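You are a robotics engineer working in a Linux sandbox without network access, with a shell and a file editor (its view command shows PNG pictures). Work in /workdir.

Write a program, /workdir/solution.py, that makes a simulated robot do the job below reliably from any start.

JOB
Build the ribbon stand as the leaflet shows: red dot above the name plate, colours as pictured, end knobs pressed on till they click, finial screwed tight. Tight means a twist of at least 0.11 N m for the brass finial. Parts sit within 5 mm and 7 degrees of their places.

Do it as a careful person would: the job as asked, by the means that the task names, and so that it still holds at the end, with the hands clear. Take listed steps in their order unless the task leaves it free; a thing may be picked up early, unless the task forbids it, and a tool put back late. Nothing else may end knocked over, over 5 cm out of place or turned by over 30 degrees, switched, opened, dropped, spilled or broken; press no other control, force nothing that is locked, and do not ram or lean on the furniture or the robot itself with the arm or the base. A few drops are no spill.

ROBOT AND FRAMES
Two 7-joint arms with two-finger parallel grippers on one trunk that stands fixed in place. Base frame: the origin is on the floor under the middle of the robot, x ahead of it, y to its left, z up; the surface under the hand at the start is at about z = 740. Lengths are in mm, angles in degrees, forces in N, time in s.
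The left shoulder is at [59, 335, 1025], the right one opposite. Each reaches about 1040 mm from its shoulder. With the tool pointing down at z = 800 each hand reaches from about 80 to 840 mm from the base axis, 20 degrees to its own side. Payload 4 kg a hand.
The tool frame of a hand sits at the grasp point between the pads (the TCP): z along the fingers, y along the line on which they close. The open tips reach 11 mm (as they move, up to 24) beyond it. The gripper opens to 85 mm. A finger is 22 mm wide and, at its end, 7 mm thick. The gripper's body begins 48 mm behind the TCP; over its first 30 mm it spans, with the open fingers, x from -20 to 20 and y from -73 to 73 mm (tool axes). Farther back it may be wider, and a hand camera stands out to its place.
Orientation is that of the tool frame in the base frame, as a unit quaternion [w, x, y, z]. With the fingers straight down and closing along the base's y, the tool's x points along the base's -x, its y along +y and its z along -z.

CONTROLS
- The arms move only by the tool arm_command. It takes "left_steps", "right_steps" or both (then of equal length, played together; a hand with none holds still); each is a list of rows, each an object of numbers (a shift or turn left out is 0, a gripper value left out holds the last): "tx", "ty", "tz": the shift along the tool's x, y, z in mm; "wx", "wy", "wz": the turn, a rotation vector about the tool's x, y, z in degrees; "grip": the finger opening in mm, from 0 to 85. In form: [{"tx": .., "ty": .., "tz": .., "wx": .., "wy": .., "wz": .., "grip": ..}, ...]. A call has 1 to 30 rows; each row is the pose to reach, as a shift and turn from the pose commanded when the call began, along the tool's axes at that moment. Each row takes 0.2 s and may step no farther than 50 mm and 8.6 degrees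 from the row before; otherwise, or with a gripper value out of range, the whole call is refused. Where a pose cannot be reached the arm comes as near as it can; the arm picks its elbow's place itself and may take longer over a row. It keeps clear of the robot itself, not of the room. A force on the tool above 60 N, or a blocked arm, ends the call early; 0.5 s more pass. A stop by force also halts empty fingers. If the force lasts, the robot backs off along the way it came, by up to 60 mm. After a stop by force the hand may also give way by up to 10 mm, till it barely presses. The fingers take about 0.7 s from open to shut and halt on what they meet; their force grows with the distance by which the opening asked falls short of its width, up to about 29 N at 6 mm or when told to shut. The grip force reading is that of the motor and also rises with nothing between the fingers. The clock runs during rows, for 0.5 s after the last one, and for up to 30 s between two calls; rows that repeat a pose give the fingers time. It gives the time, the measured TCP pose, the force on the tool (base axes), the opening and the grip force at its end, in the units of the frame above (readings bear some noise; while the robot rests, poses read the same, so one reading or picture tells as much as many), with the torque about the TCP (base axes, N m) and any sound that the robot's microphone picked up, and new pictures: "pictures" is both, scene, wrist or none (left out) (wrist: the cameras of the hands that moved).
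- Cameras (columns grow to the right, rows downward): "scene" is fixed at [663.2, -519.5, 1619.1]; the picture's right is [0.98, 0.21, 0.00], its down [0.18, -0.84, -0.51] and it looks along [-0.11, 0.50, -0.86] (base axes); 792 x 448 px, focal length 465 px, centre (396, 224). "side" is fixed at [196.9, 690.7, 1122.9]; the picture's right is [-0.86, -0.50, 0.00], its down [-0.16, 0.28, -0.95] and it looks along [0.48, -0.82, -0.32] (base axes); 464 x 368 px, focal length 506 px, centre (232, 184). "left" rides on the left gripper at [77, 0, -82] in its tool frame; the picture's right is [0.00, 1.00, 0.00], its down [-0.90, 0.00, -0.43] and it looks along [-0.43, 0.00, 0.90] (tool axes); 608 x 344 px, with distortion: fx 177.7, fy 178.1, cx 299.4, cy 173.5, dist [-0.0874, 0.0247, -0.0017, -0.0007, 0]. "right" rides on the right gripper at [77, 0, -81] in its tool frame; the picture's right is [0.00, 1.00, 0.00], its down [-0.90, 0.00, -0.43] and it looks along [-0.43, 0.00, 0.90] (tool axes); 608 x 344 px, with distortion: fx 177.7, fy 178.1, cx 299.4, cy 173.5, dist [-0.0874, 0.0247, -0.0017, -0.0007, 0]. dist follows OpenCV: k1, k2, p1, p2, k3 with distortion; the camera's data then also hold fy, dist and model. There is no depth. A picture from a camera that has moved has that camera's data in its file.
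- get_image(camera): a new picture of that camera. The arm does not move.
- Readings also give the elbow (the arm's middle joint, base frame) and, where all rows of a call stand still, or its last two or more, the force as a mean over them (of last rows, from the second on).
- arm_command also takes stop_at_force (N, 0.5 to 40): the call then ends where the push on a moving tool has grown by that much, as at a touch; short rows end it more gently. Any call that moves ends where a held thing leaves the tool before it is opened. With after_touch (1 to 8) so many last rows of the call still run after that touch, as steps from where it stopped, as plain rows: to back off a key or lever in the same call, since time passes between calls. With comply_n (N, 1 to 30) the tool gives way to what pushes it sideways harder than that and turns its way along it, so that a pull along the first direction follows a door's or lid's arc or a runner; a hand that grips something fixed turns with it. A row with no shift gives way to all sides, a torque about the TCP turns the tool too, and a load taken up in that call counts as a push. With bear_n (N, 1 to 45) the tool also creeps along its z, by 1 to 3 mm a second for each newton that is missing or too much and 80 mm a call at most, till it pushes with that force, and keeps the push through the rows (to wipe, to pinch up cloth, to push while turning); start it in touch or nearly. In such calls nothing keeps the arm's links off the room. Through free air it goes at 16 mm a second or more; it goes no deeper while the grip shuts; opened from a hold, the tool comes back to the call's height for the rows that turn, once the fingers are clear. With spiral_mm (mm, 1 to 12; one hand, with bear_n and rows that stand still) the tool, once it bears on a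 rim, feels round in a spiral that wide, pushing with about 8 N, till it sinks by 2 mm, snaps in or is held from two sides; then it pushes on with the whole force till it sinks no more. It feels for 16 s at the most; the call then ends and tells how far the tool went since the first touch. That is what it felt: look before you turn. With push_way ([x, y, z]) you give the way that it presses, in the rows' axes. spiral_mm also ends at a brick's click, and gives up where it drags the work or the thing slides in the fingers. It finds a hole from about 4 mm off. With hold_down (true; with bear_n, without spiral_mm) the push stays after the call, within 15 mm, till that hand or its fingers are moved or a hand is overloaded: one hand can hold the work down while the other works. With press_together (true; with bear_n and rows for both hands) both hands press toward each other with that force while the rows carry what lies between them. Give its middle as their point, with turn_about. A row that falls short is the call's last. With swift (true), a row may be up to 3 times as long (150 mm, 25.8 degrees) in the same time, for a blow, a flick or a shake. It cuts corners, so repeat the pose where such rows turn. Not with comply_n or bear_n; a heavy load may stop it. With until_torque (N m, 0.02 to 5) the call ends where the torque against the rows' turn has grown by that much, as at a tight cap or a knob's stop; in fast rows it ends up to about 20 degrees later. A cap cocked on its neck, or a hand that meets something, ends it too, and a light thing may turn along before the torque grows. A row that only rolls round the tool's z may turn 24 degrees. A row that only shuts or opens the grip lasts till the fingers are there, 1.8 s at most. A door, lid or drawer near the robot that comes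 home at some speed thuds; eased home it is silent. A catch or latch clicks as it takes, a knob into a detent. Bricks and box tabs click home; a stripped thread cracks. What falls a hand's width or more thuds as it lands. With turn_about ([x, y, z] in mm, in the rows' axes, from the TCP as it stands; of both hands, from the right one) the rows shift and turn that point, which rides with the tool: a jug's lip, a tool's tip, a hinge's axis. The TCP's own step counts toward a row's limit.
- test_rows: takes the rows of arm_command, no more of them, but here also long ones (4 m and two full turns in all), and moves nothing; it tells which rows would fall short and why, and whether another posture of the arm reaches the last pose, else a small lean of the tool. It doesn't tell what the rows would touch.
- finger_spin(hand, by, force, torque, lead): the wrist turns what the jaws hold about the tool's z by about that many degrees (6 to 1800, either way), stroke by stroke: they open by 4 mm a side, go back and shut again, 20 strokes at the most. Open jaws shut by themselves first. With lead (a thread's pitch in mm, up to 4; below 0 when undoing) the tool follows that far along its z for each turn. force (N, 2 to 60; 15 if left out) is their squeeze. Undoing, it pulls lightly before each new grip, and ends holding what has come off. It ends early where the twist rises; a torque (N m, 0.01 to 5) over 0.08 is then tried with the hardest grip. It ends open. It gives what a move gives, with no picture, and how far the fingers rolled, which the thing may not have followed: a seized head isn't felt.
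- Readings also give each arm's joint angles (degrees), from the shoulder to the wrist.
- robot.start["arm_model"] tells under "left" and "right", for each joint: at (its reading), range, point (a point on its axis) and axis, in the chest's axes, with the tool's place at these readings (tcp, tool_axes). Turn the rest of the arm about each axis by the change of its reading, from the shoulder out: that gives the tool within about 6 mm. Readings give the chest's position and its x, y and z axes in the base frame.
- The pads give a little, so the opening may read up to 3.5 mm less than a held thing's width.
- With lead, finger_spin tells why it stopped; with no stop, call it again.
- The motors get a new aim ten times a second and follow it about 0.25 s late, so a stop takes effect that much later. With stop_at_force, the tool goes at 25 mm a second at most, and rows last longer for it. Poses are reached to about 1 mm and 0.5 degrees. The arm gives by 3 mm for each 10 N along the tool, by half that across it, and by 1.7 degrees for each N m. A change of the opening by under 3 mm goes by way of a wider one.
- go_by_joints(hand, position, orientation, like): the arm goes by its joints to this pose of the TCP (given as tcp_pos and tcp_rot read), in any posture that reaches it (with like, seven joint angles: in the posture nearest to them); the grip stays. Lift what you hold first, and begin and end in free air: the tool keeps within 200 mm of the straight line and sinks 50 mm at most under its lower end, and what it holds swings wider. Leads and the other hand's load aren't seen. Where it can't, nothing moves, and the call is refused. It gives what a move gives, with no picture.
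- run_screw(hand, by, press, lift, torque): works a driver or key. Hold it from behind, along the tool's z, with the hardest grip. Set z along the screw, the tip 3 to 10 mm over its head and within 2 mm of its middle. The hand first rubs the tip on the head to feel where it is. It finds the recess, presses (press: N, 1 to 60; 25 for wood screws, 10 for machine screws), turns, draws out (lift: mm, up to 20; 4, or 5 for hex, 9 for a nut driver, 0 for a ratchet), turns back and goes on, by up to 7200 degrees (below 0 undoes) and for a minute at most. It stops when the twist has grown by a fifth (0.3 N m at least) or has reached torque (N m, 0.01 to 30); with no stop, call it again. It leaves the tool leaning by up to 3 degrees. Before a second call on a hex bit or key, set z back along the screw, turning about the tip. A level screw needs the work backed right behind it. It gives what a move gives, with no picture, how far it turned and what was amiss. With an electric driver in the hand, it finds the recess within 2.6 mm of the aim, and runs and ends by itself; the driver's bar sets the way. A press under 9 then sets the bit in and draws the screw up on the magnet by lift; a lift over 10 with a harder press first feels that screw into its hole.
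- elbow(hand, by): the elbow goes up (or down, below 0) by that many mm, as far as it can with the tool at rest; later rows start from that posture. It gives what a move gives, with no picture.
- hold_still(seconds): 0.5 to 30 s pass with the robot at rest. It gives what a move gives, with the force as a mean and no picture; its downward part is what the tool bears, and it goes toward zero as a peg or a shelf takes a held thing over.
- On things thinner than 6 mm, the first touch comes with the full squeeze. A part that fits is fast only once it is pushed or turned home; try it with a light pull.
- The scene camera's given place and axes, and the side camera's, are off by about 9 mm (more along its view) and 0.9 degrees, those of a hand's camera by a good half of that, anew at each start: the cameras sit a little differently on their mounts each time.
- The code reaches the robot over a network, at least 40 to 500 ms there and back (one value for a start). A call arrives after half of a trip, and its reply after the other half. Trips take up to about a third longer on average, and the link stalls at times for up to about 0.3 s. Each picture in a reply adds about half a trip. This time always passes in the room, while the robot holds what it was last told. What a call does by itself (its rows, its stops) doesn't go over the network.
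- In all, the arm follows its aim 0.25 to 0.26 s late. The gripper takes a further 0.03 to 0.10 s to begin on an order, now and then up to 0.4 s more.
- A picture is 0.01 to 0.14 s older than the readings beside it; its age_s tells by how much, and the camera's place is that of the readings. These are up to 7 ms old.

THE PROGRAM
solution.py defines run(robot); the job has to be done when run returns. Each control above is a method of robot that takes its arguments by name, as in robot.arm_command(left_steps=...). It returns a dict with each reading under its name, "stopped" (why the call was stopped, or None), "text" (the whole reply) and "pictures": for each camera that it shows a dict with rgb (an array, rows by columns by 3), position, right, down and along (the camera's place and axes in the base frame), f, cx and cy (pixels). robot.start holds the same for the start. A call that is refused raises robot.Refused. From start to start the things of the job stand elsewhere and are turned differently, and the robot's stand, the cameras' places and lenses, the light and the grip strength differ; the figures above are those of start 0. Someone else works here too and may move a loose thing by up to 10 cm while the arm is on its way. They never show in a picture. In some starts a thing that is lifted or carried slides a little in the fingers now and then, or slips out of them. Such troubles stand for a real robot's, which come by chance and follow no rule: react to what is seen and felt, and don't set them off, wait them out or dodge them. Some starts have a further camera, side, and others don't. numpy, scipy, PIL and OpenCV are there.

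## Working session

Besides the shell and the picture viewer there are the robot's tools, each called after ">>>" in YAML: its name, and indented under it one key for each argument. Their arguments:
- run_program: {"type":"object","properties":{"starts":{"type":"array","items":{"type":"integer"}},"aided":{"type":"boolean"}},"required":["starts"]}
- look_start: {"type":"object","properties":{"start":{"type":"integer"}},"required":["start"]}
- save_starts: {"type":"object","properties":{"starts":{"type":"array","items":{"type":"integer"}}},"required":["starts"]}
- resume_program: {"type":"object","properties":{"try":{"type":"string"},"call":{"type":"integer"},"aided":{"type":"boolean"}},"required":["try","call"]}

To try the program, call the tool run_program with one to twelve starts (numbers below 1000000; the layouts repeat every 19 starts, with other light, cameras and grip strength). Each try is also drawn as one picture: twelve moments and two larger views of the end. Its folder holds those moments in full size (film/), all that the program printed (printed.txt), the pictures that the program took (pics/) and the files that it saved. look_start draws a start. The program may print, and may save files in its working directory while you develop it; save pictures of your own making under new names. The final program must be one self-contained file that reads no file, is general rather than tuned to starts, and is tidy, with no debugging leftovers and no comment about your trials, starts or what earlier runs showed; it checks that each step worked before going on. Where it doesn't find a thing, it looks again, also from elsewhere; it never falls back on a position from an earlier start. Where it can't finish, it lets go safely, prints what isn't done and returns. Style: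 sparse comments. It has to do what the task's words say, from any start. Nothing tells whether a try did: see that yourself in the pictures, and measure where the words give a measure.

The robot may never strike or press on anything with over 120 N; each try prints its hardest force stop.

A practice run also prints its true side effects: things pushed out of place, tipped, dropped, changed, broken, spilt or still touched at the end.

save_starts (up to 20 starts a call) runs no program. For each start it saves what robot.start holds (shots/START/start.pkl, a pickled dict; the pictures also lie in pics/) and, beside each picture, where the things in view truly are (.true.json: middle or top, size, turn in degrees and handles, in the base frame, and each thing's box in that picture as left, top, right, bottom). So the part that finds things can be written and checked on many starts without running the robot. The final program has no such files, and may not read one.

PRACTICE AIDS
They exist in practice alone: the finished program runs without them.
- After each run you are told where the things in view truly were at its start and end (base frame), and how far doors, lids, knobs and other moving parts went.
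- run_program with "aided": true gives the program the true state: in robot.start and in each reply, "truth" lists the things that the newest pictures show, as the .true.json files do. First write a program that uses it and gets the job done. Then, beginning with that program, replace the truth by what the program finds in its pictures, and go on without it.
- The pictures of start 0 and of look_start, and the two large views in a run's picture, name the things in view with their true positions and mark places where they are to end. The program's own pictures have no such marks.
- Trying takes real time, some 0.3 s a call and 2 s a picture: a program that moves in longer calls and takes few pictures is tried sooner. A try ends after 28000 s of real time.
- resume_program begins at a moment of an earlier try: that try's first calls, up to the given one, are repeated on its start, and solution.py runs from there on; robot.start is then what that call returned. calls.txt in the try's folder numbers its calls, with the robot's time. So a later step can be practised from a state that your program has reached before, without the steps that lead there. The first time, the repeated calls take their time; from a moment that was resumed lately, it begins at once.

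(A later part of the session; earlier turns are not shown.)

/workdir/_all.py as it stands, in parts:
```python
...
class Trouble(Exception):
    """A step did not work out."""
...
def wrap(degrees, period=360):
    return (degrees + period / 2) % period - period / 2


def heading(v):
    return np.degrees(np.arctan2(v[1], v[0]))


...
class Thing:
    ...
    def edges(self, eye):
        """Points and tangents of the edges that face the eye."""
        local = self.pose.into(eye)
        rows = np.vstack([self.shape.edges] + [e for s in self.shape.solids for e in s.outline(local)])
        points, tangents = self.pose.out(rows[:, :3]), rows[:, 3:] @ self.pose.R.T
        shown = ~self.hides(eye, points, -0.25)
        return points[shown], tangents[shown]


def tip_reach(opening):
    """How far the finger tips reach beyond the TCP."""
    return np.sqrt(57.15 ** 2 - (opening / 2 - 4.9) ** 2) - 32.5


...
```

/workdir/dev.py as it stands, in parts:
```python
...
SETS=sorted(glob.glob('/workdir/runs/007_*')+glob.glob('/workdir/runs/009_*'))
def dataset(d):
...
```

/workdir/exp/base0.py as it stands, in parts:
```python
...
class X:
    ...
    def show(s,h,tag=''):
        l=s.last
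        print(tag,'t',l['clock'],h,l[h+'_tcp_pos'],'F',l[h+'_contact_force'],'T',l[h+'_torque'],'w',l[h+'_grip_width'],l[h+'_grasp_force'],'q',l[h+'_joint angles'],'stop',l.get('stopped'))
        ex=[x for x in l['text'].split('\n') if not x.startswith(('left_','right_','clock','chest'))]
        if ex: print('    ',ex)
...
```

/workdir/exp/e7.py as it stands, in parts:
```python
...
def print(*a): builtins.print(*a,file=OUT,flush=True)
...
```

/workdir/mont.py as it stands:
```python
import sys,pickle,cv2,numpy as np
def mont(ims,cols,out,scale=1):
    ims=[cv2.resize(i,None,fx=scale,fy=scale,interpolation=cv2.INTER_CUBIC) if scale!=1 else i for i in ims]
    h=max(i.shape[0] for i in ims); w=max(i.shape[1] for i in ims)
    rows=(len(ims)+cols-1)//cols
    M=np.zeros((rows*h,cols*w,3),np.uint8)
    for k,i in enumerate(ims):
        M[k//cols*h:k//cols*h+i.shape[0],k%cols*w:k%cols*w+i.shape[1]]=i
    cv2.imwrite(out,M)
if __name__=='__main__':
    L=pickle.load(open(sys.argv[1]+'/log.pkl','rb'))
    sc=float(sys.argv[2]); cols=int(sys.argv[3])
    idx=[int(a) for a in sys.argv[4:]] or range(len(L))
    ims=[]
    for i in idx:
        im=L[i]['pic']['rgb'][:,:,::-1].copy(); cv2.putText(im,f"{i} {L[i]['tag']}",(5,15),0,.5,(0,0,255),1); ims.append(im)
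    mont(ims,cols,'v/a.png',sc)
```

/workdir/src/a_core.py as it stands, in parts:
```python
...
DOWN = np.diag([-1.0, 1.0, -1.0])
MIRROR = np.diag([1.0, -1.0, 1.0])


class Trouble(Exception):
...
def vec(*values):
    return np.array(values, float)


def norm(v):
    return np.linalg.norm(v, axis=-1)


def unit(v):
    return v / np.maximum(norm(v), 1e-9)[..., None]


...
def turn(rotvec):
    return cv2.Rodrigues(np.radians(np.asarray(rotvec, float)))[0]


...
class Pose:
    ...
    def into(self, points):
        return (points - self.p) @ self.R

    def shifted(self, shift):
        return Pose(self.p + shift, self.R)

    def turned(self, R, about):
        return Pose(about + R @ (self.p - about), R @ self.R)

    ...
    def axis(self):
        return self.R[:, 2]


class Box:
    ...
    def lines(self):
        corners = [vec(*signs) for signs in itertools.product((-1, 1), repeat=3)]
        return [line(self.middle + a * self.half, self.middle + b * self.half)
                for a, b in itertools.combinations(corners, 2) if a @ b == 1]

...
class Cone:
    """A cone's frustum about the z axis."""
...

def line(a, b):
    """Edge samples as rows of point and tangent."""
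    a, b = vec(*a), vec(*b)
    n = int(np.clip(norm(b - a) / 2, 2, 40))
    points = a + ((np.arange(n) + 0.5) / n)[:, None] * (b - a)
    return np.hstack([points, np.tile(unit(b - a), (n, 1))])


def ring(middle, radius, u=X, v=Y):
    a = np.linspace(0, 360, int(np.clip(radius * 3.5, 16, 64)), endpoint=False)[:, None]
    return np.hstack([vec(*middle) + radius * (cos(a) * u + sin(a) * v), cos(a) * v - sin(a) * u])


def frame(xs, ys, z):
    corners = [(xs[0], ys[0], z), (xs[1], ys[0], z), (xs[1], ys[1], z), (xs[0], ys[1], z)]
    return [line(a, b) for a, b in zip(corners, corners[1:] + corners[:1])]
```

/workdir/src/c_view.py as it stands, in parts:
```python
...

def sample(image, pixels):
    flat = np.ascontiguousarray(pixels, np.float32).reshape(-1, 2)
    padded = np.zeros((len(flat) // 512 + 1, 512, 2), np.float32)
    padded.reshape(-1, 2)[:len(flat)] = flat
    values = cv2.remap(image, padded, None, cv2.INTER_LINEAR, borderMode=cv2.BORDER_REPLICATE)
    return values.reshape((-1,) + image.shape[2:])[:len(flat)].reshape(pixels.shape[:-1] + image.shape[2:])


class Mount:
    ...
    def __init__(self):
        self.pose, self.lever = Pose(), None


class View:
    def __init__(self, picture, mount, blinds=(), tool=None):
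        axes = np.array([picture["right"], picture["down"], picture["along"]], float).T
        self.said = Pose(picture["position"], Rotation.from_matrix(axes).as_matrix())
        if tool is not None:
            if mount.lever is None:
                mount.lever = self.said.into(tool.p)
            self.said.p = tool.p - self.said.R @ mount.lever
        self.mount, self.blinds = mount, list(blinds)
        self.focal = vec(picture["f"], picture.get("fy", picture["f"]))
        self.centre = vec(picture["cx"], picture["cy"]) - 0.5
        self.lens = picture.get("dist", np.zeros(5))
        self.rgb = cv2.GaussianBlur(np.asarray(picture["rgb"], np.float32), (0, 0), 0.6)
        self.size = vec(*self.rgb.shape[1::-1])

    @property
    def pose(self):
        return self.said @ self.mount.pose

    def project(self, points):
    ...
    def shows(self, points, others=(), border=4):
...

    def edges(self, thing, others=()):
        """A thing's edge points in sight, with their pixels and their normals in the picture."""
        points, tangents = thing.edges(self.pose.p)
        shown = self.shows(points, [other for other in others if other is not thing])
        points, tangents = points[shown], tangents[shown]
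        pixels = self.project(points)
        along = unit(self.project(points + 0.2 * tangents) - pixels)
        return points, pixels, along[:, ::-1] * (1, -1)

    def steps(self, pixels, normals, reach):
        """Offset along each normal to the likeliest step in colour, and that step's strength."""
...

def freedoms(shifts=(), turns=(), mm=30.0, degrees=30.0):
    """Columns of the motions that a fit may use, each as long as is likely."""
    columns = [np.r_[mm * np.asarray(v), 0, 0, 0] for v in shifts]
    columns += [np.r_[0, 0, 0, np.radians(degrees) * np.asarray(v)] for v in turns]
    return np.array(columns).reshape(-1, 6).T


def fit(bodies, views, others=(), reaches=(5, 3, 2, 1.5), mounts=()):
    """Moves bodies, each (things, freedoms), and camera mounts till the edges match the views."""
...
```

View /workdir/v/a.png

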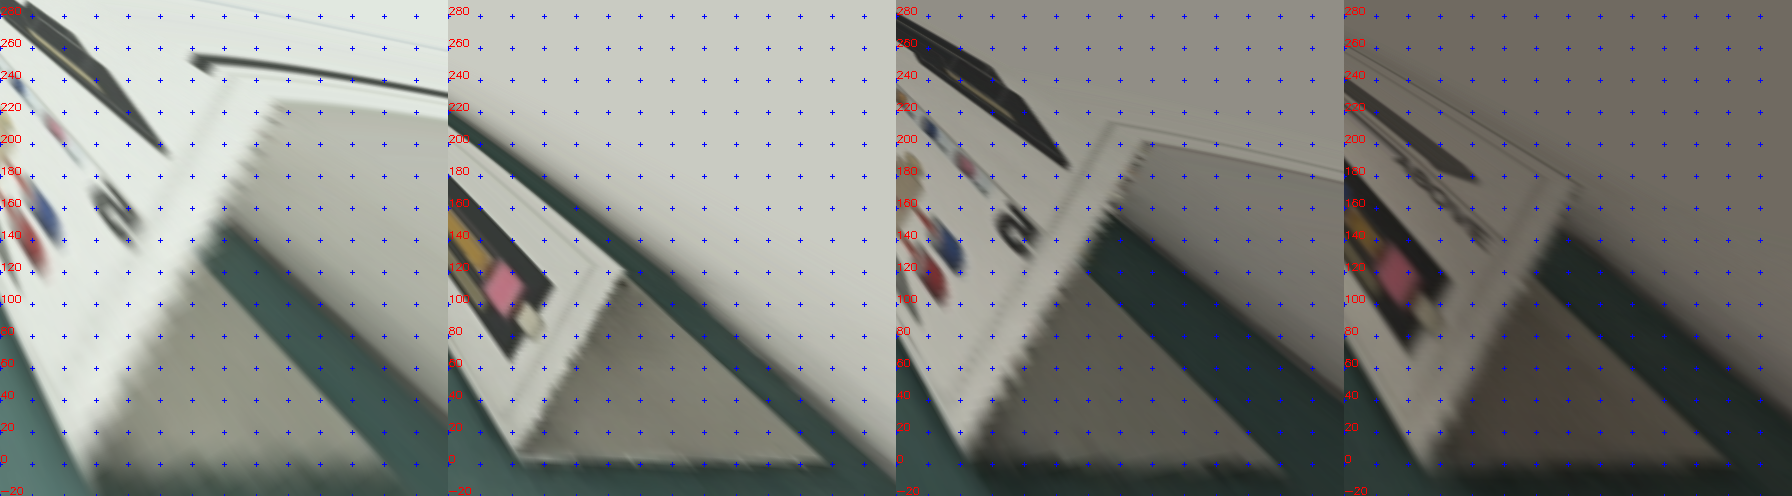

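```bash
cd /workdir && rm -f v/a.png && python3 - <<'E'
import re
s=open('src/a_core.py').read()
s=s.replace('''def norm(v):
    return np.linalg.norm(v, axis=-1)
''','''def norm(v):
    return np.sqrt(np.einsum("...i,...i", v, v))
''')
s=s.replace('''def line(a, b):''','''class Placed:
    """A solid in a frame of its own."""

    def __init__(self, solid, pose):
        self.solid, self.pose = solid, pose

    def distance(self, points):
        return self.solid.distance(self.pose.into(points))

    def hides(self, eye, points, grow):
        return self.solid.hides(self.pose.into(eye), self.pose.into(points), grow)

    def outline(self, eye):
        return []


def line(a, b):''')
s=s.replace('''def frame(xs, ys, z):''','''def grid(xs, ys, zs):
    return np.stack(np.meshgrid(xs, ys, zs, indexing="ij"), -1).reshape(-1, 3).astype(float)


def frame(xs, ys, z):''')
s=s.replace('''MIRROR = np.diag([1.0, -1.0, 1.0])
''','''MIRROR = np.diag([1.0, -1.0, 1.0])
TABLE = 740.0
''')
open('src/a_core.py','w').write(s)
E
cat > src/b_shapes.py <<'E'
# ---------------------------------------------------------------- the parts

class Shape:
    """Solids for sight and clearance, the edges and tints that show, and the ways to lie."""

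    def __init__(self, name, solids, edges=(), length=0.0, radius=0.0, tints=(), rests=(), twins=()):
        self.name, self.solids, self.edges = name, solids, np.vstack([np.zeros((0, 6)), *edges])
        self.length, self.radius, self.tints = length, radius, tints
        self.round = all(isinstance(solid, Cone) for solid in solids)
        self.rests = [Pose(TABLE * Z)] + [Pose((TABLE + height) * Z, turn(by)) @ Pose(-length / 2 * Z)
                                          for by, height in rests]
        self.twins = [Pose().turned(turn(180 * axis), length / 2 * Z) for axis in twins]


def lathed(name, cones, rings, **more):
    cones = [Cone(*cone) for cone in cones]
    return Shape(name, cones, [ring((0, 0, z), r) for z, r in rings], cones[-1].z1,
                 max(cone.r0 for cone in cones), **more)


# The stand's frame: x along the arms, the name plate and the red dot toward -y.
# As the leaflet shows it: colour, side and the hole's height on the post.
PEGS = (("red", -1, 68.0), ("gold", 1, 104.0), ("blue", -1, 146.0), ("pink", 1, 182.0))
PLATE, SOCKET, POST_TOP, DOT = 12.0, 42.0, 205.0, 124.3
TENON, SHOULDER = 30.0, 70.0

_slab, _socket = Box((-75, 75), (-55, 55), (0, PLATE)), Box((-27.5, 27.5), (-21.5, 21.5), (PLATE, SOCKET))
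FOOT = Shape("foot", [_slab, _socket], _slab.lines() + _socket.lines() + frame((-36, 36), (-48, -29), PLATE + 0.5),
             SOCKET, 93, ["iron"], twins=[Z])
_beam = Box((-20, 20), (-14, 14), (0, POST_TOP))
POST = Shape("post", [_beam, Cone(POST_TOP, 216, 2.8)],
             _beam.lines() + [ring((20 * side, 0, z), 5.9, Y, Z) for _, side, z in PEGS]
             + [ring((0, -14, DOT), 9, X, Z)], 216, 25, ["beech"], [(90 * X, 14), (90 * Y, 20)], [X, Y, Z])
_block = Box((-57, 57), (-57, 57), (0, 30))
HOLDER = Shape("holder", [_block], _block.lines(), 30, 81, ["beech"])
_page = Pose((0, -96, 1), turn(-28 * X))
LEAFLET = Shape("leaflet", [Box((-210, 210), (-93, 96), (1, 6)), Placed(Box((-210, 210), (0, 2), (0, 299)), _page)],
                [line(*_page.out(ends)) for ends in ([(-210, 0, 0), (210, 0, 0)], [(-210, 0, 0), (-210, 0, 200)],
                                                     [(210, 0, 0), (210, 0, 200)])], 265, 232, ["paper"])
ARM = lathed("arm", [(0, 2, 4.2, 6), (2, TENON, 6), (TENON, 69, 7.5), (69, SHOULDER, 7.5, 6.5), (SHOULDER, 82, 4)],
             [(1.5, 6), (TENON, 7.5), (69, 7.5), (81.5, 3.8)], tints=["walnut"], rests=[(90 * Y, 7.5)], twins=[X])
SPOOL = lathed("spool", [(0, 1.5, 28), (1.5, 28.5, 25), (28.5, 30, 28)], [(0, 28.1), (0, 7.9), (30, 28.1), (30, 7.9)],
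               tints=["white", "red", "gold", "blue", "pink"], rests=[(90 * Y, 28)])
KNOB = lathed("knob", [(0, 17, 14), (17, 21, 14, 8.5)], [(0, 14), (17, 14), (0, 4.1)],
              tints=["white"], rests=[(90 * Y, 14)], twins=[X])
FINIAL = lathed("finial", [(0, 11, 9), (11, 15, 9, 14.5), (15, 25, 14.5), (25, 32, 14.5, 9), (32, 36, 9, 1)],
                [(0, 9), (15, 14.5), (25, 14.5)], tints=["brass"], rests=[(90 * Y, 14.5)], twins=[X])


class Thing:
    def __init__(self, shape, pose, colour=None):
        self.shape, self.pose, self.colour = shape, pose, colour

    def __str__(self):
        return f"{self.colour} {self.shape.name}" if self.colour else self.shape.name

    @property
    def middle(self):
        return self.pose.p + self.shape.length / 2 * self.pose.axis

    @property
    def bulk(self):
        return np.hypot(self.shape.length / 2, self.shape.radius)

    @property
    def upright(self):
        return self.pose.axis[2] > 0.9

    def at(self, pose):
        return Thing(self.shape, pose, self.colour)

    def distance(self, points):
        local = self.pose.into(points)
        return np.min([solid.distance(local) for solid in self.shape.solids], 0)

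    def hides(self, eye, points, grow):
        way, bulk = self.middle - eye, self.bulk + max(grow, 0)
        hidden = (unit(points - eye) @ way) ** 2 > way @ way - bulk ** 2
        if hidden.any():
            eye, local = self.pose.into(eye), self.pose.into(points[hidden])
            hidden[hidden] = np.any([solid.hides(eye, local, grow) for solid in self.shape.solids], 0)
        return hidden

    def edges(self, eye):
        """Points and tangents of the edges that face the eye."""
        local = self.pose.into(eye)
        rows = np.vstack([self.shape.edges] + [e for s in self.shape.solids for e in s.outline(local)])
        points, tangents = self.pose.out(rows[:, :3]), rows[:, 3:] @ self.pose.R.T
        shown = ~self.hides(eye, points, -0.25)
        return points[shown], tangents[shown]


def tip_reach(opening):
    """How far the finger tips reach beyond the TCP."""
    return np.sqrt(57.15 ** 2 - (opening / 2 - 4.9) ** 2) - 32.5


def gripper(pose, opening):
    tip, half = tip_reach(opening), opening / 2
    solids = [Box((-20, 20), (-66, 66), (-100, -48)), Box((-32, 32), (-40, 40), (-100, -58))]
    for s in (-1, 1):
        solids += [Box((-11, 11), (s * half, s * (half + 7)), (tip - 38, tip)),
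                   Box((-9, 9), (s * half, s * (half + 14)), (tip - 38, tip - 5)),
                   Box((-19, 19), (s * (half - 2), s * (half + 32)), (-60, tip - 37)),
                   Box((-19, 19), (s * max(half - 16, 0), s * half), (-60, tip - 47))]
    return Thing(Shape("gripper", solids, radius=125), pose)


E
python3 - <<'E'
s=open('/workdir/src/c_view.py').read()
s=s.replace('''def sample(image''','''# Tints against the table's: logs of red/green, blue/green and green, then their spreads.
TINTS = {"table": ((0, 0, 0), (0.09, 0.08, 0.9)), "iron": ((0.22, 0.02, -0.5), (0.09, 0.09, 0.55)),
         "white": ((0.24, 0, 0.65), (0.1, 0.12, 0.5)), "paper": ((0.24, -0.03, 0.55), (0.1, 0.12, 0.7)),
         "beech": ((0.4, -0.29, 0.35), (0.17, 0.2, 0.8)), "walnut": ((0.54, -0.26, 0), (0.2, 0.18, 1.1)),
         "brass": ((0.45, -0.75, 0.1), (0.2, 0.33, 1.0)), "red": ((1.3, 0.15, -1.1), (0.7, 0.3, 1.2)),
         "gold": ((0.47, -0.65, -0.3), (0.2, 0.45, 1.0)), "blue": ((-0.25, 0.55, -0.6), (0.45, 0.35, 1.0)),
         "pink": ((0.6, 0.15, -0.2), (0.22, 0.15, 0.9))}


def sample(image''')
s=s.replace('''        self.pose, self.lever = Pose(), None
''','''        self.pose, self.lever, self.ground = Pose(), None, None
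''')
s=s.replace('''    def edges(self, thing, others=()):''','''    def balance(self, points):
        """Takes the commonest tint at these points of the table as the one to compare with."""
        logs = np.log(self.rgb + 6)
        tint = logs - logs[..., 1:2] * np.float32([1, 0, 1])
        if len(points) > 60 or self.mount.ground is None:
            found = sample(tint, self.project(points))
            ground = np.median(found, 0)
            for _ in range(6):
                off = norm((found - ground)[:, :2])
                ground = np.median(found[off <= np.median(off)], 0)
            self.mount.ground = ground
        self.tint = tint - self.mount.ground

    def likeness(self, points, tints):
        found = sample(self.tint, self.project(points))
        return np.max([1 / (1 + norm((found - TINTS[t][0]) / TINTS[t][1]) ** 4) for t in tints], 0)

    def edges(self, thing, others=()):''')
s=s.replace('''def freedoms(''','''def evidence(thing, views, others):
    """How many of a thing's edge points in sight lie on an edge in the pictures, and how many there are."""
    hits = count = 0
    for view in views:
        points, pixels, normals = view.edges(thing, others)
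        if len(points):
            slack = max(1.0, 0.8 * view.focal[0] / norm(thing.middle - view.pose.p))
            miss, strength = view.steps(pixels, normals, 1.5)
            at = pixels + miss[:, None] * normals
            across, along = (norm(sample(view.rgb, at + v) - sample(view.rgb, at - v))
                             for v in (0.7 * normals, normals[:, ::-1] * (0.7, -0.7)))
            hits += np.sum(np.clip((strength - 0.25) / 0.4, 0, 1) * (abs(miss) < slack) * (along < 0.45 * across))
            count += len(points)
    return hits, count


def agreement(thing, views, others):
    hits, count = evidence(thing, views, others)
    return hits / max(count, 20)


def freedoms(''')
open('/workdir/src/c_view.py','w').write(s)
E
cat > src/d_find.py <<'E'
def resting(thing):
    """The freedoms of a thing that stands or lies somewhere."""
    if abs(thing.pose.axis[2]) > 0.9:
        return freedoms((X, Y), () if thing.shape.round else (Z,))
    return np.hstack([freedoms((X, Y), (Z,)), freedoms((Z,), (unit(np.cross(Z, thing.pose.axis)),), 1.0, 3)])


def face(thing, views, others):
    """Of the poses that have nearly the same outline, takes the one whose marks show."""
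    options = [thing.at(thing.pose @ twin) for twin in [Pose()] + thing.shape.twins]
    options = [o for o in options if o.pose.axis[2] > -0.9 or o.shape is KNOB]
    others = [other for other in others if other is not thing]
    for option in options[1:]:
        fit([([option], resting(option))], views, others, (3, 1.5))
    thing.pose = max(options, key=lambda option: np.dot(evidence(option, views, others), (1, -0.45))).pose


def best_views(thing, views, others, count):
    def worth(view):
        points = thing.pose.out(thing.shape.edges[::9, :3])
        return view.shows(points, [o for o in others if o is not thing]).mean() / norm(thing.middle - view.pose.p)
    return sorted(views, key=worth, reverse=True)[:count]


class Search:
    """Looks for things by laying the views over each other at several heights above the table."""
    CELL, HEIGHTS = 4.0, (5, 13, 27, 90, 170)

    def __init__(self, views, low=(160, -760), high=(1040, 760)):
        self.views, self.layers = views, {}
        self.xs, self.ys = (np.arange(low[k], high[k], self.CELL) for k in (0, 1))

    def layer(self, height, tints):
        if height not in self.layers:
            cells = grid(self.xs[::3], self.ys[::3], [TABLE + height])
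            self.layers[height] = [self.lay(view, cells) for view in self.views]
        total, weight = 0, 0.5
        for view, (pixels, shown) in zip(self.views, self.layers[height]):
            total = total + shown * cv2.remap(view.likeness(tints), pixels, None, cv2.INTER_LINEAR)
            weight = weight + shown
        return total / weight

    def lay(self, view, cells):
        coarse = np.float32(np.c_[view.project(cells), view.shows(cells)]).reshape(len(self.xs[::3]), -1, 3)
        fine = cv2.warpAffine(coarse, 3.0 * np.eye(2, 3), (len(self.ys), len(self.xs)))
        return fine[..., :2].copy(), np.float32(fine[..., 2] > 0.999)

    def response(self, thing, layers):
        """How well each cell, taken as the thing's place, has its tint inside and another around."""
        span = self.CELL * np.arange(-np.ceil((thing.bulk + 16) / self.CELL), 1)
        span = np.r_[span, -span[-2::-1]]
        responses = []
        for height, layer in layers.items():
            inside = (thing.distance(grid(span, span, [TABLE + height])) < 0).reshape(len(span), -1)
            if inside.sum() > 8:
                away = self.CELL * ndimage.distance_transform_edt(~inside)
                around = (away > 6) & (away < 18)
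                responses.append(cv2.filter2D(layer, -1, np.float32(inside / inside.sum() - around / around.sum())))
        return np.mean(responses, 0)

    def seeds(self, shape, rests, count):
        poses = [Pose(R=turn(yaw * Z)) @ rest for rest in rests
                 for yaw in range(0, 360 if shape is LEAFLET else 180, 10 if shape.radius > 50 else 15)
                 if yaw == 0 or not (shape.round and rest.axis[2] > 0.9)]
        top = 10 if shape is LEAFLET else max(shape.length, 28)
        layers = {height: self.layer(height, shape.tints) for height in self.HEIGHTS if height < top}
        responses = np.array([self.response(Thing(shape, pose), layers) for pose in poses])
        best = responses.max(0)
        peaks = np.argwhere((best == ndimage.maximum_filter(best, 7)) & (best > 0.06))
        peaks = sorted(map(tuple, peaks), key=lambda cell: -best[cell])[:count]
        return [(best[i, j], Thing(shape, poses[responses[:, i, j].argmax()].shifted(vec(self.xs[i], self.ys[j], 0))))
                for i, j in peaks]


E
python3 - <<'E'
s=open('/workdir/src/c_view.py').read()
s=s.replace('''    def likeness(self, points, tints):
        found = sample(self.tint, self.project(points))
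        return np.max([1 / (1 + norm((found - TINTS[t][0]) / TINTS[t][1]) ** 4) for t in tints], 0)
''','''    def likeness(self, tints):
        """A picture of how much each pixel looks like one of these tints."""
        for name in set(tints) - set(self.likenesses):
            middle, spread = np.float32(TINTS[name])
            self.likenesses[name] = 1 / (1 + norm((self.tint - middle) / spread) ** 4)
        return np.max([self.likenesses[name] for name in tints], 0)
''')
s=s.replace('''        self.size = vec(*self.rgb.shape[1::-1])
''','''        self.size = vec(*self.rgb.shape[1::-1])
        self.tint, self.likenesses = None, {}
''')
open('/workdir/src/c_view.py','w').write(s)
E
cat > t.py <<'E'
from dev import *
for d in SETS:
    V,T,mounts,lf=dataset(d)
    g=grid(np.arange(380,620,20.),np.arange(-500,500,20.),[740.])
    for v in V: v.balance(g[v.shows(g)])
    S=Search(V); t0=time.process_time()
    out=d[-2:]
    for sh,n in((LEAFLET,1),(FOOT,1),(HOLDER,1),(POST,1),(FINIAL,1),(SPOOL,4),(KNOB,4)):
        sd=S.seeds(sh,sh.rests[:1],n+1+(n>1))
        out+=' |'+sh.name[:3]
        for s,t in sd:
            e=min([norm(t.pose.p-o.pose.p) for o in T if o.shape is sh]+[norm(t.pose.p[:2]-l['centre'][:2]) for l in lf if sh is LEAFLET]+[999])
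            out+=' %d%s'%(s*100,'(%d)'%e if e<20 else 'x')
    print(out)
print(time.process_time()-t0)
E
time python3 t.py
```

```text
12 |lea 6x |foo 7x 7x |hol 9x 9x |pos 12x 11x |fin 20x 15x |spo 15x 14x 14(14) 14x 13x 13x |kno 7x 7x
20 |lea 11x 11x |foo 12x 12x |hol 8x 8x |pos 10x 9x |fin 10x 9x |spo 21(16) 21x 19x 19x 19x 17x |kno 8x 7x 6x 6x 6x 6x
21 |lea 14x 11x |foo 8x 8x |hol 19x 12x |pos 12x 9x |fin 14x 11x |spo 29x 27x 26x 22x 18x 16(5) |kno
22 |lea 12x 12x |foo 11x 10x |hol 8x 7x |pos 9x 9x |fin 12x 12x |spo 28(13) 21x 18x 16x 16(11) 15x |kno 6x 6x 6x 6x
24 |lea 6x |foo 8x 6x |hol 8x 7x |pos 11x 9x |fin 10x 10x |spo 20(15) 19x 16x 14x 13x 13(4) |kno 6x
27 |lea 9x 9x |foo 10x 9x |hol 7x 7x |pos 9x 8x |fin 8x 7x |spo 19x 17x 16x 14(12) 12(2) 12x |kno 6x 6x
38 |lea 11x 8x |foo 8x 6x |hol 18x 13x |pos 13x 11x |fin 13x 13x |spo 27x 24(18) 23x 19x 18x 17x |kno 6x 6x
42 |lea 10x 10x |foo 8x 8x |hol 15x 9x |pos 9x 9x |fin 11x 10x |spo 25x 23x 22x 21x 21x 17x |kno 6x
44 |lea |foo 7x 7x |hol 11x 10x |pos 10x 10x |fin 10x 9x |spo 16x 15x 12x 12(2) 12(1) 11x |kno 6x
45 |lea |foo 8x 6x |hol 12x 7x |pos 13x 12x |fin 11x 10x |spo 20x 18x 18x 14x 14x 12(4) |kno 6x 6x 6x
47 |lea 7x 7x |foo 10x 9x |hol 14x 10x |pos 9x 9x |fin 12x 12x |spo 23x 22x 21x 19x 15x 13(7) |kno 8x 7x 7x 6x 6x 6x
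48 |lea 9x 8x |foo 6x |hol 17x 16x |pos 14x 11x |fin 22x 20x |spo 28x 23x 21x 19(17) 17x 17x |kno 6x
49 |lea 9x 8x |foo 9x 7x |hol 6x |pos 8x 7x |fin 10x 9x |spo 24x 21x 20x 19x 19x 11(11) |kno 7x 6x 6x
51 |lea 8x 8x |foo 11x 9x |hol 15x 14x |pos 11x 9x |fin 10x 9x |spo 20x 19x 18x 16x 15x 14(7) |kno 8x 7x 6x 6x 6x 6x
52 |lea 6x |foo 7x 6x |hol 10x 6x |pos 9x 9x |fin 9x 8x |spo 14(10) 13(4) 13(4) 11x 10x 10x |kno 6x
53 |lea 10x 10x |foo 8x 6x |hol 17x 11x |pos 15x 10x |fin 12x 11x |spo 16x 15x 15x 15x 12x 10(2) |kno 6x
54 |lea 13x 13x |foo 8x 7x |hol 22x 17x |pos 13x 11x |fin 14x 12x |spo 24x 21x 20x 20x 18x 18(12) |kno 7x 7x 7x 6x 6x 6x
55 |lea 15x 15x |foo 10x 9x |hol 15x 13x |pos 9x 8x |fin 9x 9x |spo 19x 19(8) 18x 18x 17x 13x |kno 6x 6x 6x 6x
2.0474065060000015
real	0m37.482s
user	0m37.426s
sys	0m0.212s
```

```bash
cd /workdir && python3 - <<'E'
s=open('/workdir/src/c_view.py').read()
s=s.replace('''        logs = np.log(self.rgb + 6)
        tint = logs - logs[..., 1:2] * np.float32([1, 0, 1])
''','''        red, green, blue = cv2.split(np.log(self.rgb + 6))
        tint = cv2.merge([red - green, blue - green, green])
''')
open('/workdir/src/c_view.py','w').write(s)
E
time python3 t.py
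```

```text
12 |lea 36x 33x |foo 39x 37x |hol 56(4) 25x |pos 42(1) 19x |fin 57(6) 11x |spo 54(3) 53(2) 51(1) 36x 35(1) 33x |kno 64(1) 61(0) 54(1) 52(1) 44x 41x
20 |lea 41x 31x |foo 39x 37x |hol 64(1) 28x |pos 44(4) 27x |fin 51(3) 17x |spo 53(1) 48(4) 45(2) 42(2) 36x 35x |kno 80(2) 79(2) 78(1) 76(1) 49x 42x
21 |lea 34x 33x |foo 38x 37x |hol 62(2) 20x |pos 33(5) 21x |fin 52(4) 13x |spo 55(1) 46(3) 43(4) 40(3) 35x 34x |kno 74(1) 73(5) 67(4) 56(3) 43x 38x
22 |lea 43x 43x |foo 35x 33x |hol 62(3) 19x |pos 43(3) 23x |fin 36(3) 18x |spo 41(3) 39(4) 39(3) 33(5) 33x 30x |kno 62(2) 59(6) 58(5) 58(5) 42x 39x
24 |lea 36x 35x |foo 39x 38x |hol 60(1) 16x |pos 40(3) 24x |fin 53(2) 17x |spo 50(1) 47(4) 42(1) 39(3) 34x 33x |kno 68(5) 68(2) 65(4) 63(3) 39x 36x
27 |lea 36x 30x |foo 30x 28x |hol 51(4) 21x |pos 38(5) 21x |fin 28(2) 10x |spo 45(2) 45(3) 41(4) 37(8) 34x 34x |kno 58(4) 55(2) 53(1) 38(1) 36x 35x
38 |lea 38x 36x |foo 40x 39x |hol 58(2) 25x |pos 39(4) 25x |fin 47(2) 15x |spo 38(2) 37(3) 36(2) 33(3) 32x 30x |kno 65(2) 64(2) 62(2) 61(3) 32x 31x
42 |lea 33x 33x |foo 35x 33x |hol 60(1) 20x |pos 35(4) 22x |fin 43(3) 14x |spo 48(2) 44(5) 34(5) 31x 29x 29(7) |kno 60(5) 58(3) 54(2) 46(1) 37x 36x
44 |lea 29x 28x |foo 38x 37x |hol 54(6) 23x |pos 50(3) 26x |fin 50(2) 10x |spo 47(4) 46(5) 43(2) 41(4) 37x 36x |kno 64(1) 63(3) 63(4) 51(5) 39x 37x
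45 |lea 31(10) 30x |foo 34x 34x |hol 57(4) 15x |pos 24(4) 23x |fin 47(3) 14x |spo 54(0) 47(1) 39(1) 37(5) 34x 32x |kno 64(1) 62(3) 58(2) 54(1) 44x 43x
47 |lea 32x 30x |foo 33x 32x |hol 58(5) 20x |pos 40(7) 21x |fin 48(5) 10x |spo 52(2) 52(2) 46(1) 33(4) 31x 31x |kno 61(4) 60(3) 59(2) 56(3) 42x 40x
48 |lea 24(19) 24x |foo 38x 36x |hol 41(2) 14x |pos 20x 20(9) |fin 46(1) 10x |spo 51(0) 46(3) 39(5) 39(5) 32x 31x |kno 59(6) 56(5) 54(4) 41(9) 36x 36x
49 |lea 31x 30(14) |foo 36x 36x |hol 66(5) 23x |pos 43(2) 27x |fin 27(6) 13x |spo 53(2) 49(1) 38(1) 34x 34x 32x |kno 70(5) 69(3) 66(5) 64(7) 48x 45x
51 |lea 41x 31x |foo 38x 37x |hol 57(3) 23x |pos 42(5) 23x |fin 46(2) 13x |spo 52(3) 51(2) 48(2) 36(7) 32x 31x |kno 64(1) 64(4) 63(3) 58(3) 45x 38x
52 |lea 37x 30(8) |foo 36x 35x |hol 56(4) 13x |pos 29(8) 19x |fin 26(2) 16x |spo 47(4) 43(4) 37(6) 35(7) 34x 34x |kno 60(5) 52(6) 49(5) 47(4) 43x 33x
53 |lea 24x 24x |foo 40x 39x |hol 56(1) 27x |pos 43(2) 23x |fin 35(6) 11x |spo 45(3) 36(3) 36(2) 32x 30x 30x |kno 65(3) 64(3) 63(3) 62(3) 38x 32x
54 |lea 28x 28x |foo 32x 31x |hol 54(3) 22x |pos 41(8) 24x |fin 41(2) 11x |spo 45(2) 43(1) 43(1) 41(2) 30x 27x |kno 60(4) 56(4) 55(3) 51(5) 35x 33x
55 |lea 34x 33x |foo 38x 35x |hol 57(3) 23x |pos 38(3) 26x |fin 36(5) 11x |spo 44(1) 43(2) 40(6) 34x 33(11) 32x |kno 63(1) 55(7) 52(4) 49(4) 33x 32x
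1.8143733479999966
real	0m38.542s
user	0m38.316s
sys	0m0.212s
```

```bash
cd /workdir && cat > t2.py <<'E'
from dev import *
ims=[]
for d in [SETS[i] for i in(0,3,10,11,12,15)]:
    V,T,mounts,lf=dataset(d)
    g=grid(np.arange(380,620,20.),np.arange(-500,500,20.),[740.])
    for v in V: v.balance(g[v.shows(g)])
    S=Search(V,(100,-860),(1160,860))
    for ts in((5,['iron']),(0,['table']),(5,['paper'])),:
        im=np.uint8(255*cv2.merge([S.layer(*t) for t in ts]))[::-1,::-1].copy(); ims.append(im)
mont(ims,3,'v/a.png',1.2)
E
python3 t2.py
```

```text
(no output)
```

View /workdir/v/a.png

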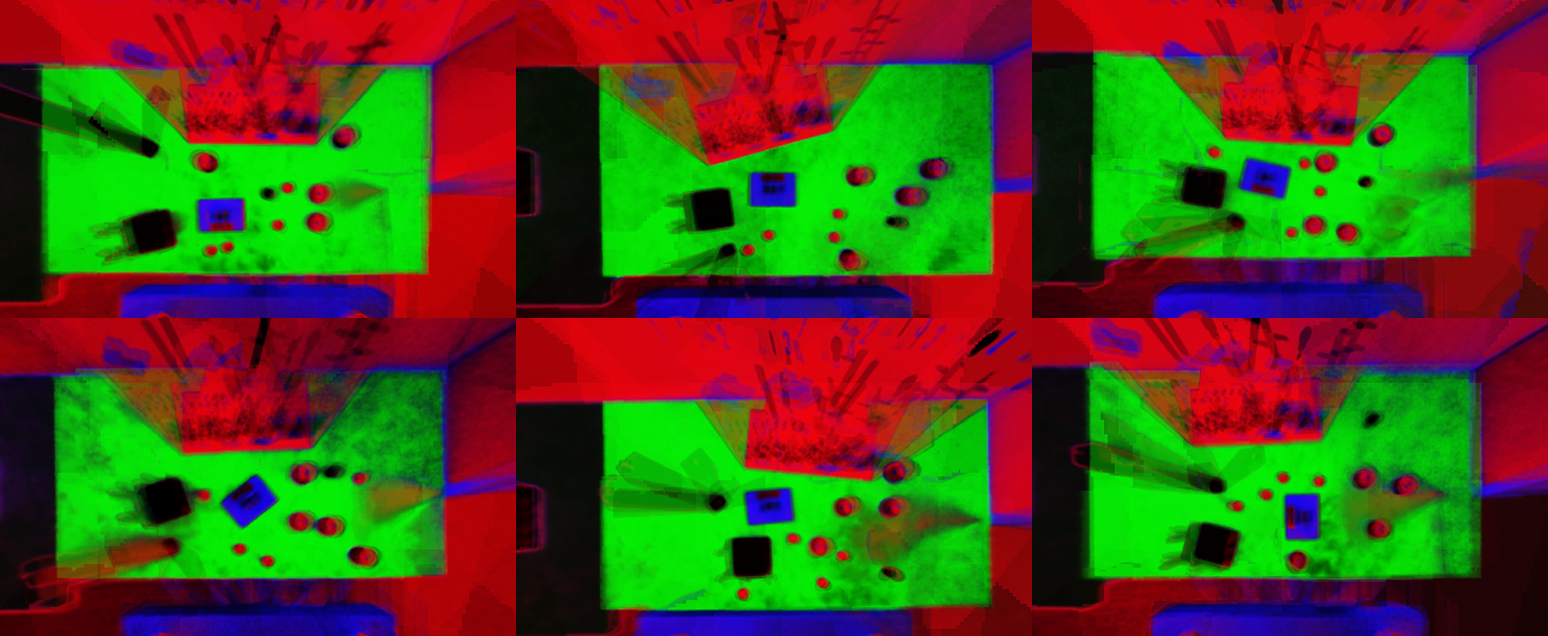

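```bash
cd /workdir && rm -f v/a.png && python3 - <<'E'
s=open('/workdir/src/d_find.py').read()
i=s.index('class Search:')
s=s[:i]+'''class Search:
    """Looks for things by laying the views over each other at several heights above the table."""
    CELL, HEIGHTS = 4.0, (5, 13, 27, 90, 170)

    def __init__(self, views, low=(160, -860), high=(1140, 860)):
        self.views, self.layers = views, {}
        self.xs, self.ys = (np.arange(low[k], high[k], self.CELL) for k in (0, 1))
        self.cells = grid(self.xs, self.ys, [TABLE]).reshape(len(self.xs), -1, 3)

    def lay(self, view, height):
        cells = grid(self.xs[::3], self.ys[::3], [TABLE + height])
        coarse = np.float32(np.c_[view.project(cells), view.shows(cells)]).reshape(len(self.xs[::3]), -1, 3)
        fine = cv2.warpAffine(coarse, 3.0 * np.eye(2, 3), (len(self.ys), len(self.xs)))
        return fine[..., :2].copy(), np.float32(fine[..., 2] > 0.999)

    def layer(self, height, tints):
        if height not in self.layers:
            self.layers[height] = [self.lay(view, height) for view in self.views]
        total, weight = 0, 0.5
        for view, (pixels, shown) in zip(self.views, self.layers[height]):
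            total = total + shown * cv2.remap(view.likeness(tints), pixels, None, cv2.INTER_LINEAR)
            weight = weight + shown
        return total / weight

    def table(self):
        patches, count = ndimage.label(ndimage.binary_opening(self.layer(0, ["table"]) > 0.35, iterations=2))
        if not count:
            raise Trouble("the table is not to be seen")
        top = patches == 1 + np.bincount(patches.ravel())[1:].argmax()
        return Table(*cv2.minAreaRect(np.float32(self.cells[top][:, :2])))

    def response(self, thing, layers):
        """How well each cell, taken as the thing's place, has its tint inside and another around."""
        span = self.CELL * np.arange(-np.ceil((thing.bulk + 16) / self.CELL), 1)
        span = np.r_[span, -span[-2::-1]]
        responses = []
        for height, layer in layers.items():
            inside = (thing.distance(grid(span, span, [TABLE + height])) < 0).reshape(len(span), -1)
            if inside.sum() > 8:
                away = self.CELL * ndimage.distance_transform_edt(~inside)
                around = (away > 6) & (away < 18)
                responses.append(cv2.filter2D(layer, -1, np.float32(inside / inside.sum() - around / around.sum())))
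        return np.mean(responses, 0)

    def seeds(self, shape, rests, allowed, count):
        """The likeliest poses of a shape, each with how well its tint matches."""
        yaws = range(-140, -39, 4) if shape is LEAFLET else range(0, 180, 12)
        poses = [Pose(R=turn(yaw * Z)) @ rest for rest in rests
                 for yaw in ([0] if shape.round and rest.axis[2] > 0.9 else yaws)]
        if shape is LEAFLET:
            layers = {5: 1 - self.layer(5, ["table"])}
        else:
            layers = {h: self.layer(h, shape.tints) for h in self.HEIGHTS if h < max(shape.length, 28)}
        responses = np.array([self.response(Thing(shape, pose), layers) for pose in poses])
        best = responses.max(0)
        peaks = np.argwhere((best == ndimage.maximum_filter(best, 7)) & (best > 0.08) & allowed)
        peaks = sorted(map(tuple, peaks), key=lambda cell: -best[cell])[:count]
        return [(best[i, j], Thing(shape, poses[responses[:, i, j].argmax()].shifted(self.cells[i, j] * (1, 1, 0))))
                for i, j in peaks]


class Table:
    def __init__(self, middle, size, yaw):
        if abs(wrap(yaw, 180)) > 45:
            size = size[::-1]
        self.pose, self.half = Pose((*middle, TABLE), turn(wrap(yaw, 90) * Z)), vec(*size) / 2

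    def inside(self, points):
        """How far within the table's edge the points are."""
        return (self.half - np.abs(self.pose.into(points)[..., :2])).min(-1)

    def room(self, points):
        """How far the points are from what stands behind and beside the table."""
        local = self.pose.into(points)
        return np.minimum(self.half[0] - local[..., 0], self.half[1] - np.abs(local[..., 1]))

    def spots(self, step, margin):
        xs, ys = (np.arange(margin - half, half - margin, step) for half in self.half)
        return self.pose.out(grid(xs, ys, [0]))


class Scene:
    """Where everything is."""
    KIT = ((LEAFLET, 1), (HOLDER, 1), (POST, 1), (FOOT, 1), (SPOOL, 4), (KNOB, 4), (FINIAL, 1))

    def __init__(self):
        self.table, self.things = Table((520, 0), (280, 1040), 0), []

    def all(self, shape):
        return [thing for thing in self.things if thing.shape is shape]

    def one(self, shape):
        return self.all(shape)[0]

    def besides(self, *things):
        return [thing for thing in self.things if thing not in things]

    def balance(self, view):
        spots = self.table.spots(20, 20)
        view.balance(spots[view.shows(spots, self.things)])

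    def find(self, search, shape, rests, others, count=1):
        """Up to count things of a shape that are none of the others, the surest first."""
        allowed = self.table.inside(search.cells) > min(0.35 * shape.radius, 80)
        for other in others:
            if other.shape not in (FOOT, HOLDER):
                near = norm(search.cells - other.middle) < other.bulk + 20
                allowed[near] &= other.distance(search.cells[near] + 5 * Z) > 3
        rated = []
        for tint, thing in search.seeds(shape, rests, allowed, count + 3):
            views = best_views(thing, search.views, others, 5)
            fit([([thing], resting(thing))], views, others, (9, 6, 3, 2) if shape is LEAFLET else (5, 3, 2, 1.5))
            rated.append((agreement(thing, views, others), tint, thing))
        DEBUG.append([(round(a*100),round(b*100)) for a,b,_ in rated])
        found = []
        for edges, tint, thing in sorted(rated, key=lambda r: -r[0] * r[1] ** 0.5):
            if edges > 0.35 and all(f.distance(thing.middle) > 5 for f in found) and len(found) < count:
                face(thing, best_views(thing, search.views, others, 8), others)
                found.append(thing)
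        return found

    def take_stock(self, views):
        """Finds the whole kit, and from it how the hands' cameras sit."""
        mounts = list({view.mount: None for view in views})
        search = Search(views)
        on_table = search.table().inside(search.cells) > 10
        marks = [thing for shape, count in ((KNOB, 4), (SPOOL, 3), (HOLDER, 1), (FOOT, 1))
                 for _, thing in search.seeds(shape, shape.rests[:1], on_table, count)]
        fit([([thing], resting(thing)) for thing in marks], views, (), (7, 5, 3, 2), mounts)
        search = Search(views)
        self.table, self.things = search.table(), []
        for shape, count in self.KIT:
            found = self.find(search, shape, shape.rests[:1], self.things, count)
            if len(found) < count:
                raise Trouble(f"a {shape.name} is not to be seen")
            self.things += found
            if shape is HOLDER:
                self.things += [Thing(ARM, found[0].pose @ Pose(p)) for p in grid((-35, 35), (-35, 35), [8])]
        marks = [thing for thing in self.things if thing.shape in (SPOOL, KNOB, HOLDER, POST)]
        fit([([thing], resting(thing)) for thing in marks], views, self.things, (2, 1.5, 1.5), mounts)
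        for thing in self.besides(*marks):
            fit([([thing], resting(thing))], views, self.things, (2, 1.5))
        self.name_colours(views)

    def ribbon(self, spool, views):
        """How much a spool's ribbon looks like each of the leaflet's colours."""
        points = spool.pose.out(np.vstack([ring((0, 0, z), 25.8)[:, :3] for z in (8, 15, 22)]))
        total = np.full(len(PEGS), 1e-3)
        for view in views:
            pixels = view.project(points[view.shows(points, self.things)])
            total += [np.sum(sample(view.likeness([colour]), pixels) ** 2) for colour, _, _ in PEGS]
        return total / total.sum()

    def name_colours(self, views):
        looks = {spool: self.ribbon(spool, views) for spool in self.all(SPOOL)}
        order = max(itertools.permutations(looks), key=lambda spools: sum(looks[s][k] for k, s in enumerate(spools)))
        for spool, (colour, _, _) in zip(order, PEGS):
            spool.colour = colour


DEBUG=[]
'''
open('/workdir/src/d_find.py','w').write(s)
E
cat > t.py <<'E'
from dev import *
cv2.setNumThreads(1)
for d in SETS[int(sys.argv[1])::2]:
    V,T,mounts,lf=dataset(d)
    S=Scene(); t0=time.process_time(); DEBUG.clear()
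    for v in V: S.balance(v)
    try: S.take_stock(V)
    except Trouble as e: print(d[-2:],e,DEBUG[-1]); continue
    out=d[-2:]+' %.0fs tab %s %s'%(time.process_time()-t0,S.table.half.round(),S.table.pose.p[:2].round())
    for (sh,n),dbg in zip(S.KIT+((ARM,4),),DEBUG+[[(0,0)]*5]):
        E=[];A=[0]
        for t in S.all(sh):
            c=[o for o in T if o.shape is sh and o.colour==t.colour]+[Thing(sh,Pose((*l['centre'][:2],740),turn(l['yaw']*Z))) for l in lf if sh is LEAFLET]
            if not c: E.append(0); continue
            o=min(c,key=lambda o:norm(o.pose.p-t.pose.p)); E.append(norm(o.pose.p-t.pose.p))
            if not sh.round: A.append(abs(wrap(heading(o.pose.R[:,0])-heading(t.pose.R[:,0]),90 if sh is HOLDER else 360)))
        r=sorted([a for a,b in dbg],reverse=True)+[0]
        out+=' |%s %.1f'%(sh.name[:2],max(E))+(' %.0fd'%max(A) if max(A)>1.5 else '')+(' %d>%d'%(r[n-1],r[n]) if sh is not ARM else '')
    out+=' col %.2f'%min(S.ribbon(s,V)[[p[0] for p in PEGS].index(s.colour)] for s in S.all(SPOOL))
    print(out)
E
export OMP_NUM_THREADS=1; (python3 t.py 0 > o0 & python3 t.py 1 > o1; wait); cat o0 o1
```

```text
12 a foot is not to be seen [(27, 41), (21, 40), (20, 38), (21, 37)]
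21 a foot is not to be seen [(18, 40), (15, 39), (33, 39), (22, 38)]
24 a foot is not to be seen [(19, 42), (18, 41), (21, 40), (24, 39)]
38 a foot is not to be seen [(21, 42), (18, 41), (18, 40), (16, 38)]
44 a foot is not to be seen [(17, 40), (18, 40), (13, 40), (18, 38)]
47 a foot is not to be seen [(22, 39), (15, 38), (15, 38), (17, 36)]
49 a post is not to be seen [(30, 46), (11, 29), (16, 26), (11, 24)]
52 a foot is not to be seen [(20, 40), (23, 39), (17, 37), (20, 36)]
54 a foot is not to be seen [(15, 34), (22, 34), (30, 34), (22, 34)]
20 a foot is not to be seen [(16, 38), (22, 38), (17, 37), (18, 35)]
22 a foot is not to be seen [(20, 37), (15, 35), (26, 35), (18, 35)]
27 a foot is not to be seen [(24, 35), (21, 32), (15, 30), (22, 29)]
42 a foot is not to be seen [(15, 40), (17, 37), (16, 37), (15, 36)]
45 a foot is not to be seen [(21, 39), (21, 39), (17, 39), (11, 38)]
48 a post is not to be seen [(9, 24), (10, 24), (24, 21), (8, 19)]
51 a foot is not to be seen [(22, 41), (16, 41), (27, 41), (22, 38)]
53 a foot is not to be seen [(25, 43), (27, 43), (19, 38), (24, 37)]
55 a foot is not to be seen [(24, 41), (18, 39), (19, 39), (23, 38)]
```

```bash
cd /workdir && python3 - <<'E'
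s=open('/workdir/src/d_find.py').read()
a=s.index('        responses = []\n'); b=s.index('    def seeds(')
s=s[:a]+'''        cuts = {h: (thing.distance(grid(span, span, [TABLE + h])) < 0).reshape(len(span), -1) for h in layers}
        away = self.CELL * ndimage.distance_transform_edt(~np.any(list(cuts.values()), 0))
        around = (away > 6) & (away < 18)
        return np.mean([cv2.filter2D(layers[h], -1, np.float32(cut / cut.sum() - around / around.sum()))
                        for h, cut in cuts.items() if cut.sum() > 8], 0)

'''+s[b:]
s=s.replace('edges > 0.35','edges > 0.2')
open('/workdir/src/d_find.py','w').write(s)
E
cat > r.sh <<'E'
export OMP_NUM_THREADS=1; (python3 $1 0 > o0 2>&1 & sleep 1; python3 $1 1 > o1 2>&1; wait); cat o0 o1
E
sh r.sh t.py
```

```text
12 6s tab [346. 648.] [586.  72.] |le 0.9 93>93 |ho 0.6 85>19 |po 0.5 80>18 |fo 34.4 5d 25>21 |sp 1.1 90>19 |kn 1.1 75>70 |fi 0.7 80>0 |ar 2.1 col 0.75
21 6s tab [346. 646.] [686. -26.] |le 0.0 94>61 |ho 0.3 87>13 |po 0.6 67>20 |fo 39.4 179d 29>21 |sp 0.6 88>16 |kn 0.7 80>76 |fi 0.6 70>0 |ar 1.6 col 0.69
24 6s tab [346. 646.] [590.  22.] |le 1.5 84>21 |ho 0.4 86>21 |po 0.4 80>27 |fo 1.0 60>24 |sp 1.1 91>17 |kn 0.6 78>5 |fi 1.1 72>59 |ar 1.1 col 0.74
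38 6s tab [346. 648.] [686. -28.] |le 0.0 96>96 |ho 0.2 80>14 |po 5.3 121d 40>24 |fo 0.5 53>28 |sp 0.8 91>19 |kn 0.8 81>10 |fi 0.6 77>67 |ar 1.3 col 0.72
44 6s tab [346. 648.] [638.  72.] |le 0.0 91>42 |ho 0.7 76>7 |po 0.5 89>22 |fo 0.1 51>19 |sp 0.9 89>21 |kn 1.1 79>4 |fi 0.2 83>49 |ar 1.8 col 0.61
47 6s tab [346. 648.] [638.  24.] |le 0.8 93>34 |ho 0.1 88>16 |po 0.3 70>17 |fo 5.9 49>25 |sp 0.5 92>17 |kn 1.0 76>55 |fi 0.5 76>0 |ar 1.2 col 0.54
49 a spool is not to be seen [(93, 58), (93, 53), (89, 41), (13, 35), (13, 34), (13, 33), (10, 31)]
52 6s tab [348. 646.] [536. -26.] |le 0.4 90>34 |ho 0.5 80>16 |po 0.2 75>14 |fo 1.0 64>23 |sp 0.9 87>15 |kn 0.8 75>56 |fi 1.3 71>0 |ar 1.9 col 0.67
54 6s tab [346. 646.] [686.  22.] |le 1.3 96>7 |ho 0.2 82>23 |po 0.2 86>22 |fo 0.4 59>26 |sp 0.7 86>21 |kn 0.9 77>7 |fi 0.7 67>0 |ar 1.1 col 0.74
20 6s tab [348. 650.] [588.  22.] |le 1.4 94>40 |ho 0.3 84>17 |po 4.3 120d 42>25 |fo 0.3 56>24 |sp 0.7 89>18 |kn 0.6 75>10 |fi 0.4 76>70 |ar 0.9 col 0.66
22 6s tab [348. 646.] [588. -78.] |le 1.1 92>44 |ho 0.3 89>21 |po 0.6 84>15 |fo 1.1 55>19 |sp 0.6 86>23 |kn 0.8 77>40 |fi 0.7 68>42 |ar 0.7 col 0.69
27 6s tab [346. 648.] [638.  72.] |le 0.6 92>36 |ho 0.5 73>0 |po 0.5 79>23 |fo 0.7 53>16 |sp 1.3 88>17 |kn 1.0 78>30 |fi 0.2 74>57 |ar 0.9 col 0.57
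42 6s tab [346. 648.] [638.  24.] |le 0.0 95>45 |ho 1.1 87>13 |po 1.2 76>20 |fo 0.6 48>23 |sp 1.2 87>20 |kn 0.9 77>20 |fi 0.9 81>0 |ar 1.7 col 0.69
45 6s tab [347. 650.] [587.  22.] |le 1.4 91>91 |ho 0.6 84>15 |po 0.3 83>22 |fo 0.5 53>28 |sp 0.8 88>16 |kn 0.3 78>15 |fi 0.7 73>0 |ar 1.7 col 0.70
48 6s tab [342. 644.] [634.  24.] |le 1.4 94>47 |ho 0.8 83>20 |po 9.5 101d 24>10 |fo 28.5 179d 24>18 |sp 0.5 87>14 |kn 1.2 77>7 |fi 0.5 72>0 |ar 1.6 col 0.73
51 6s tab [346. 648.] [638.  72.] |le 1.3 95>37 |ho 1.0 85>14 |po 0.5 77>17 |fo 1.0 48>31 |sp 1.3 86>20 |kn 0.9 80>4 |fi 0.3 79>0 |ar 1.3 col 0.74
53 6s tab [346. 646.] [638.  22.] |le 0.0 94>39 |ho 0.4 77>9 |po 1.0 71d 46>15 |fo 1.0 55>22 |sp 1.1 86>17 |kn 0.7 83>45 |fi 1.3 74>45 |ar 1.5 col 0.65
55 6s tab [348. 650.] [640. -30.] |le 0.0 92>10 |ho 1.1 82>9 |po 0.8 110d 43>21 |fo 29.7 180d 26>19 |sp 1.1 91>20 |kn 0.7 75>50 |fi 0.5 82>61 |ar 1.0 col 0.74
```

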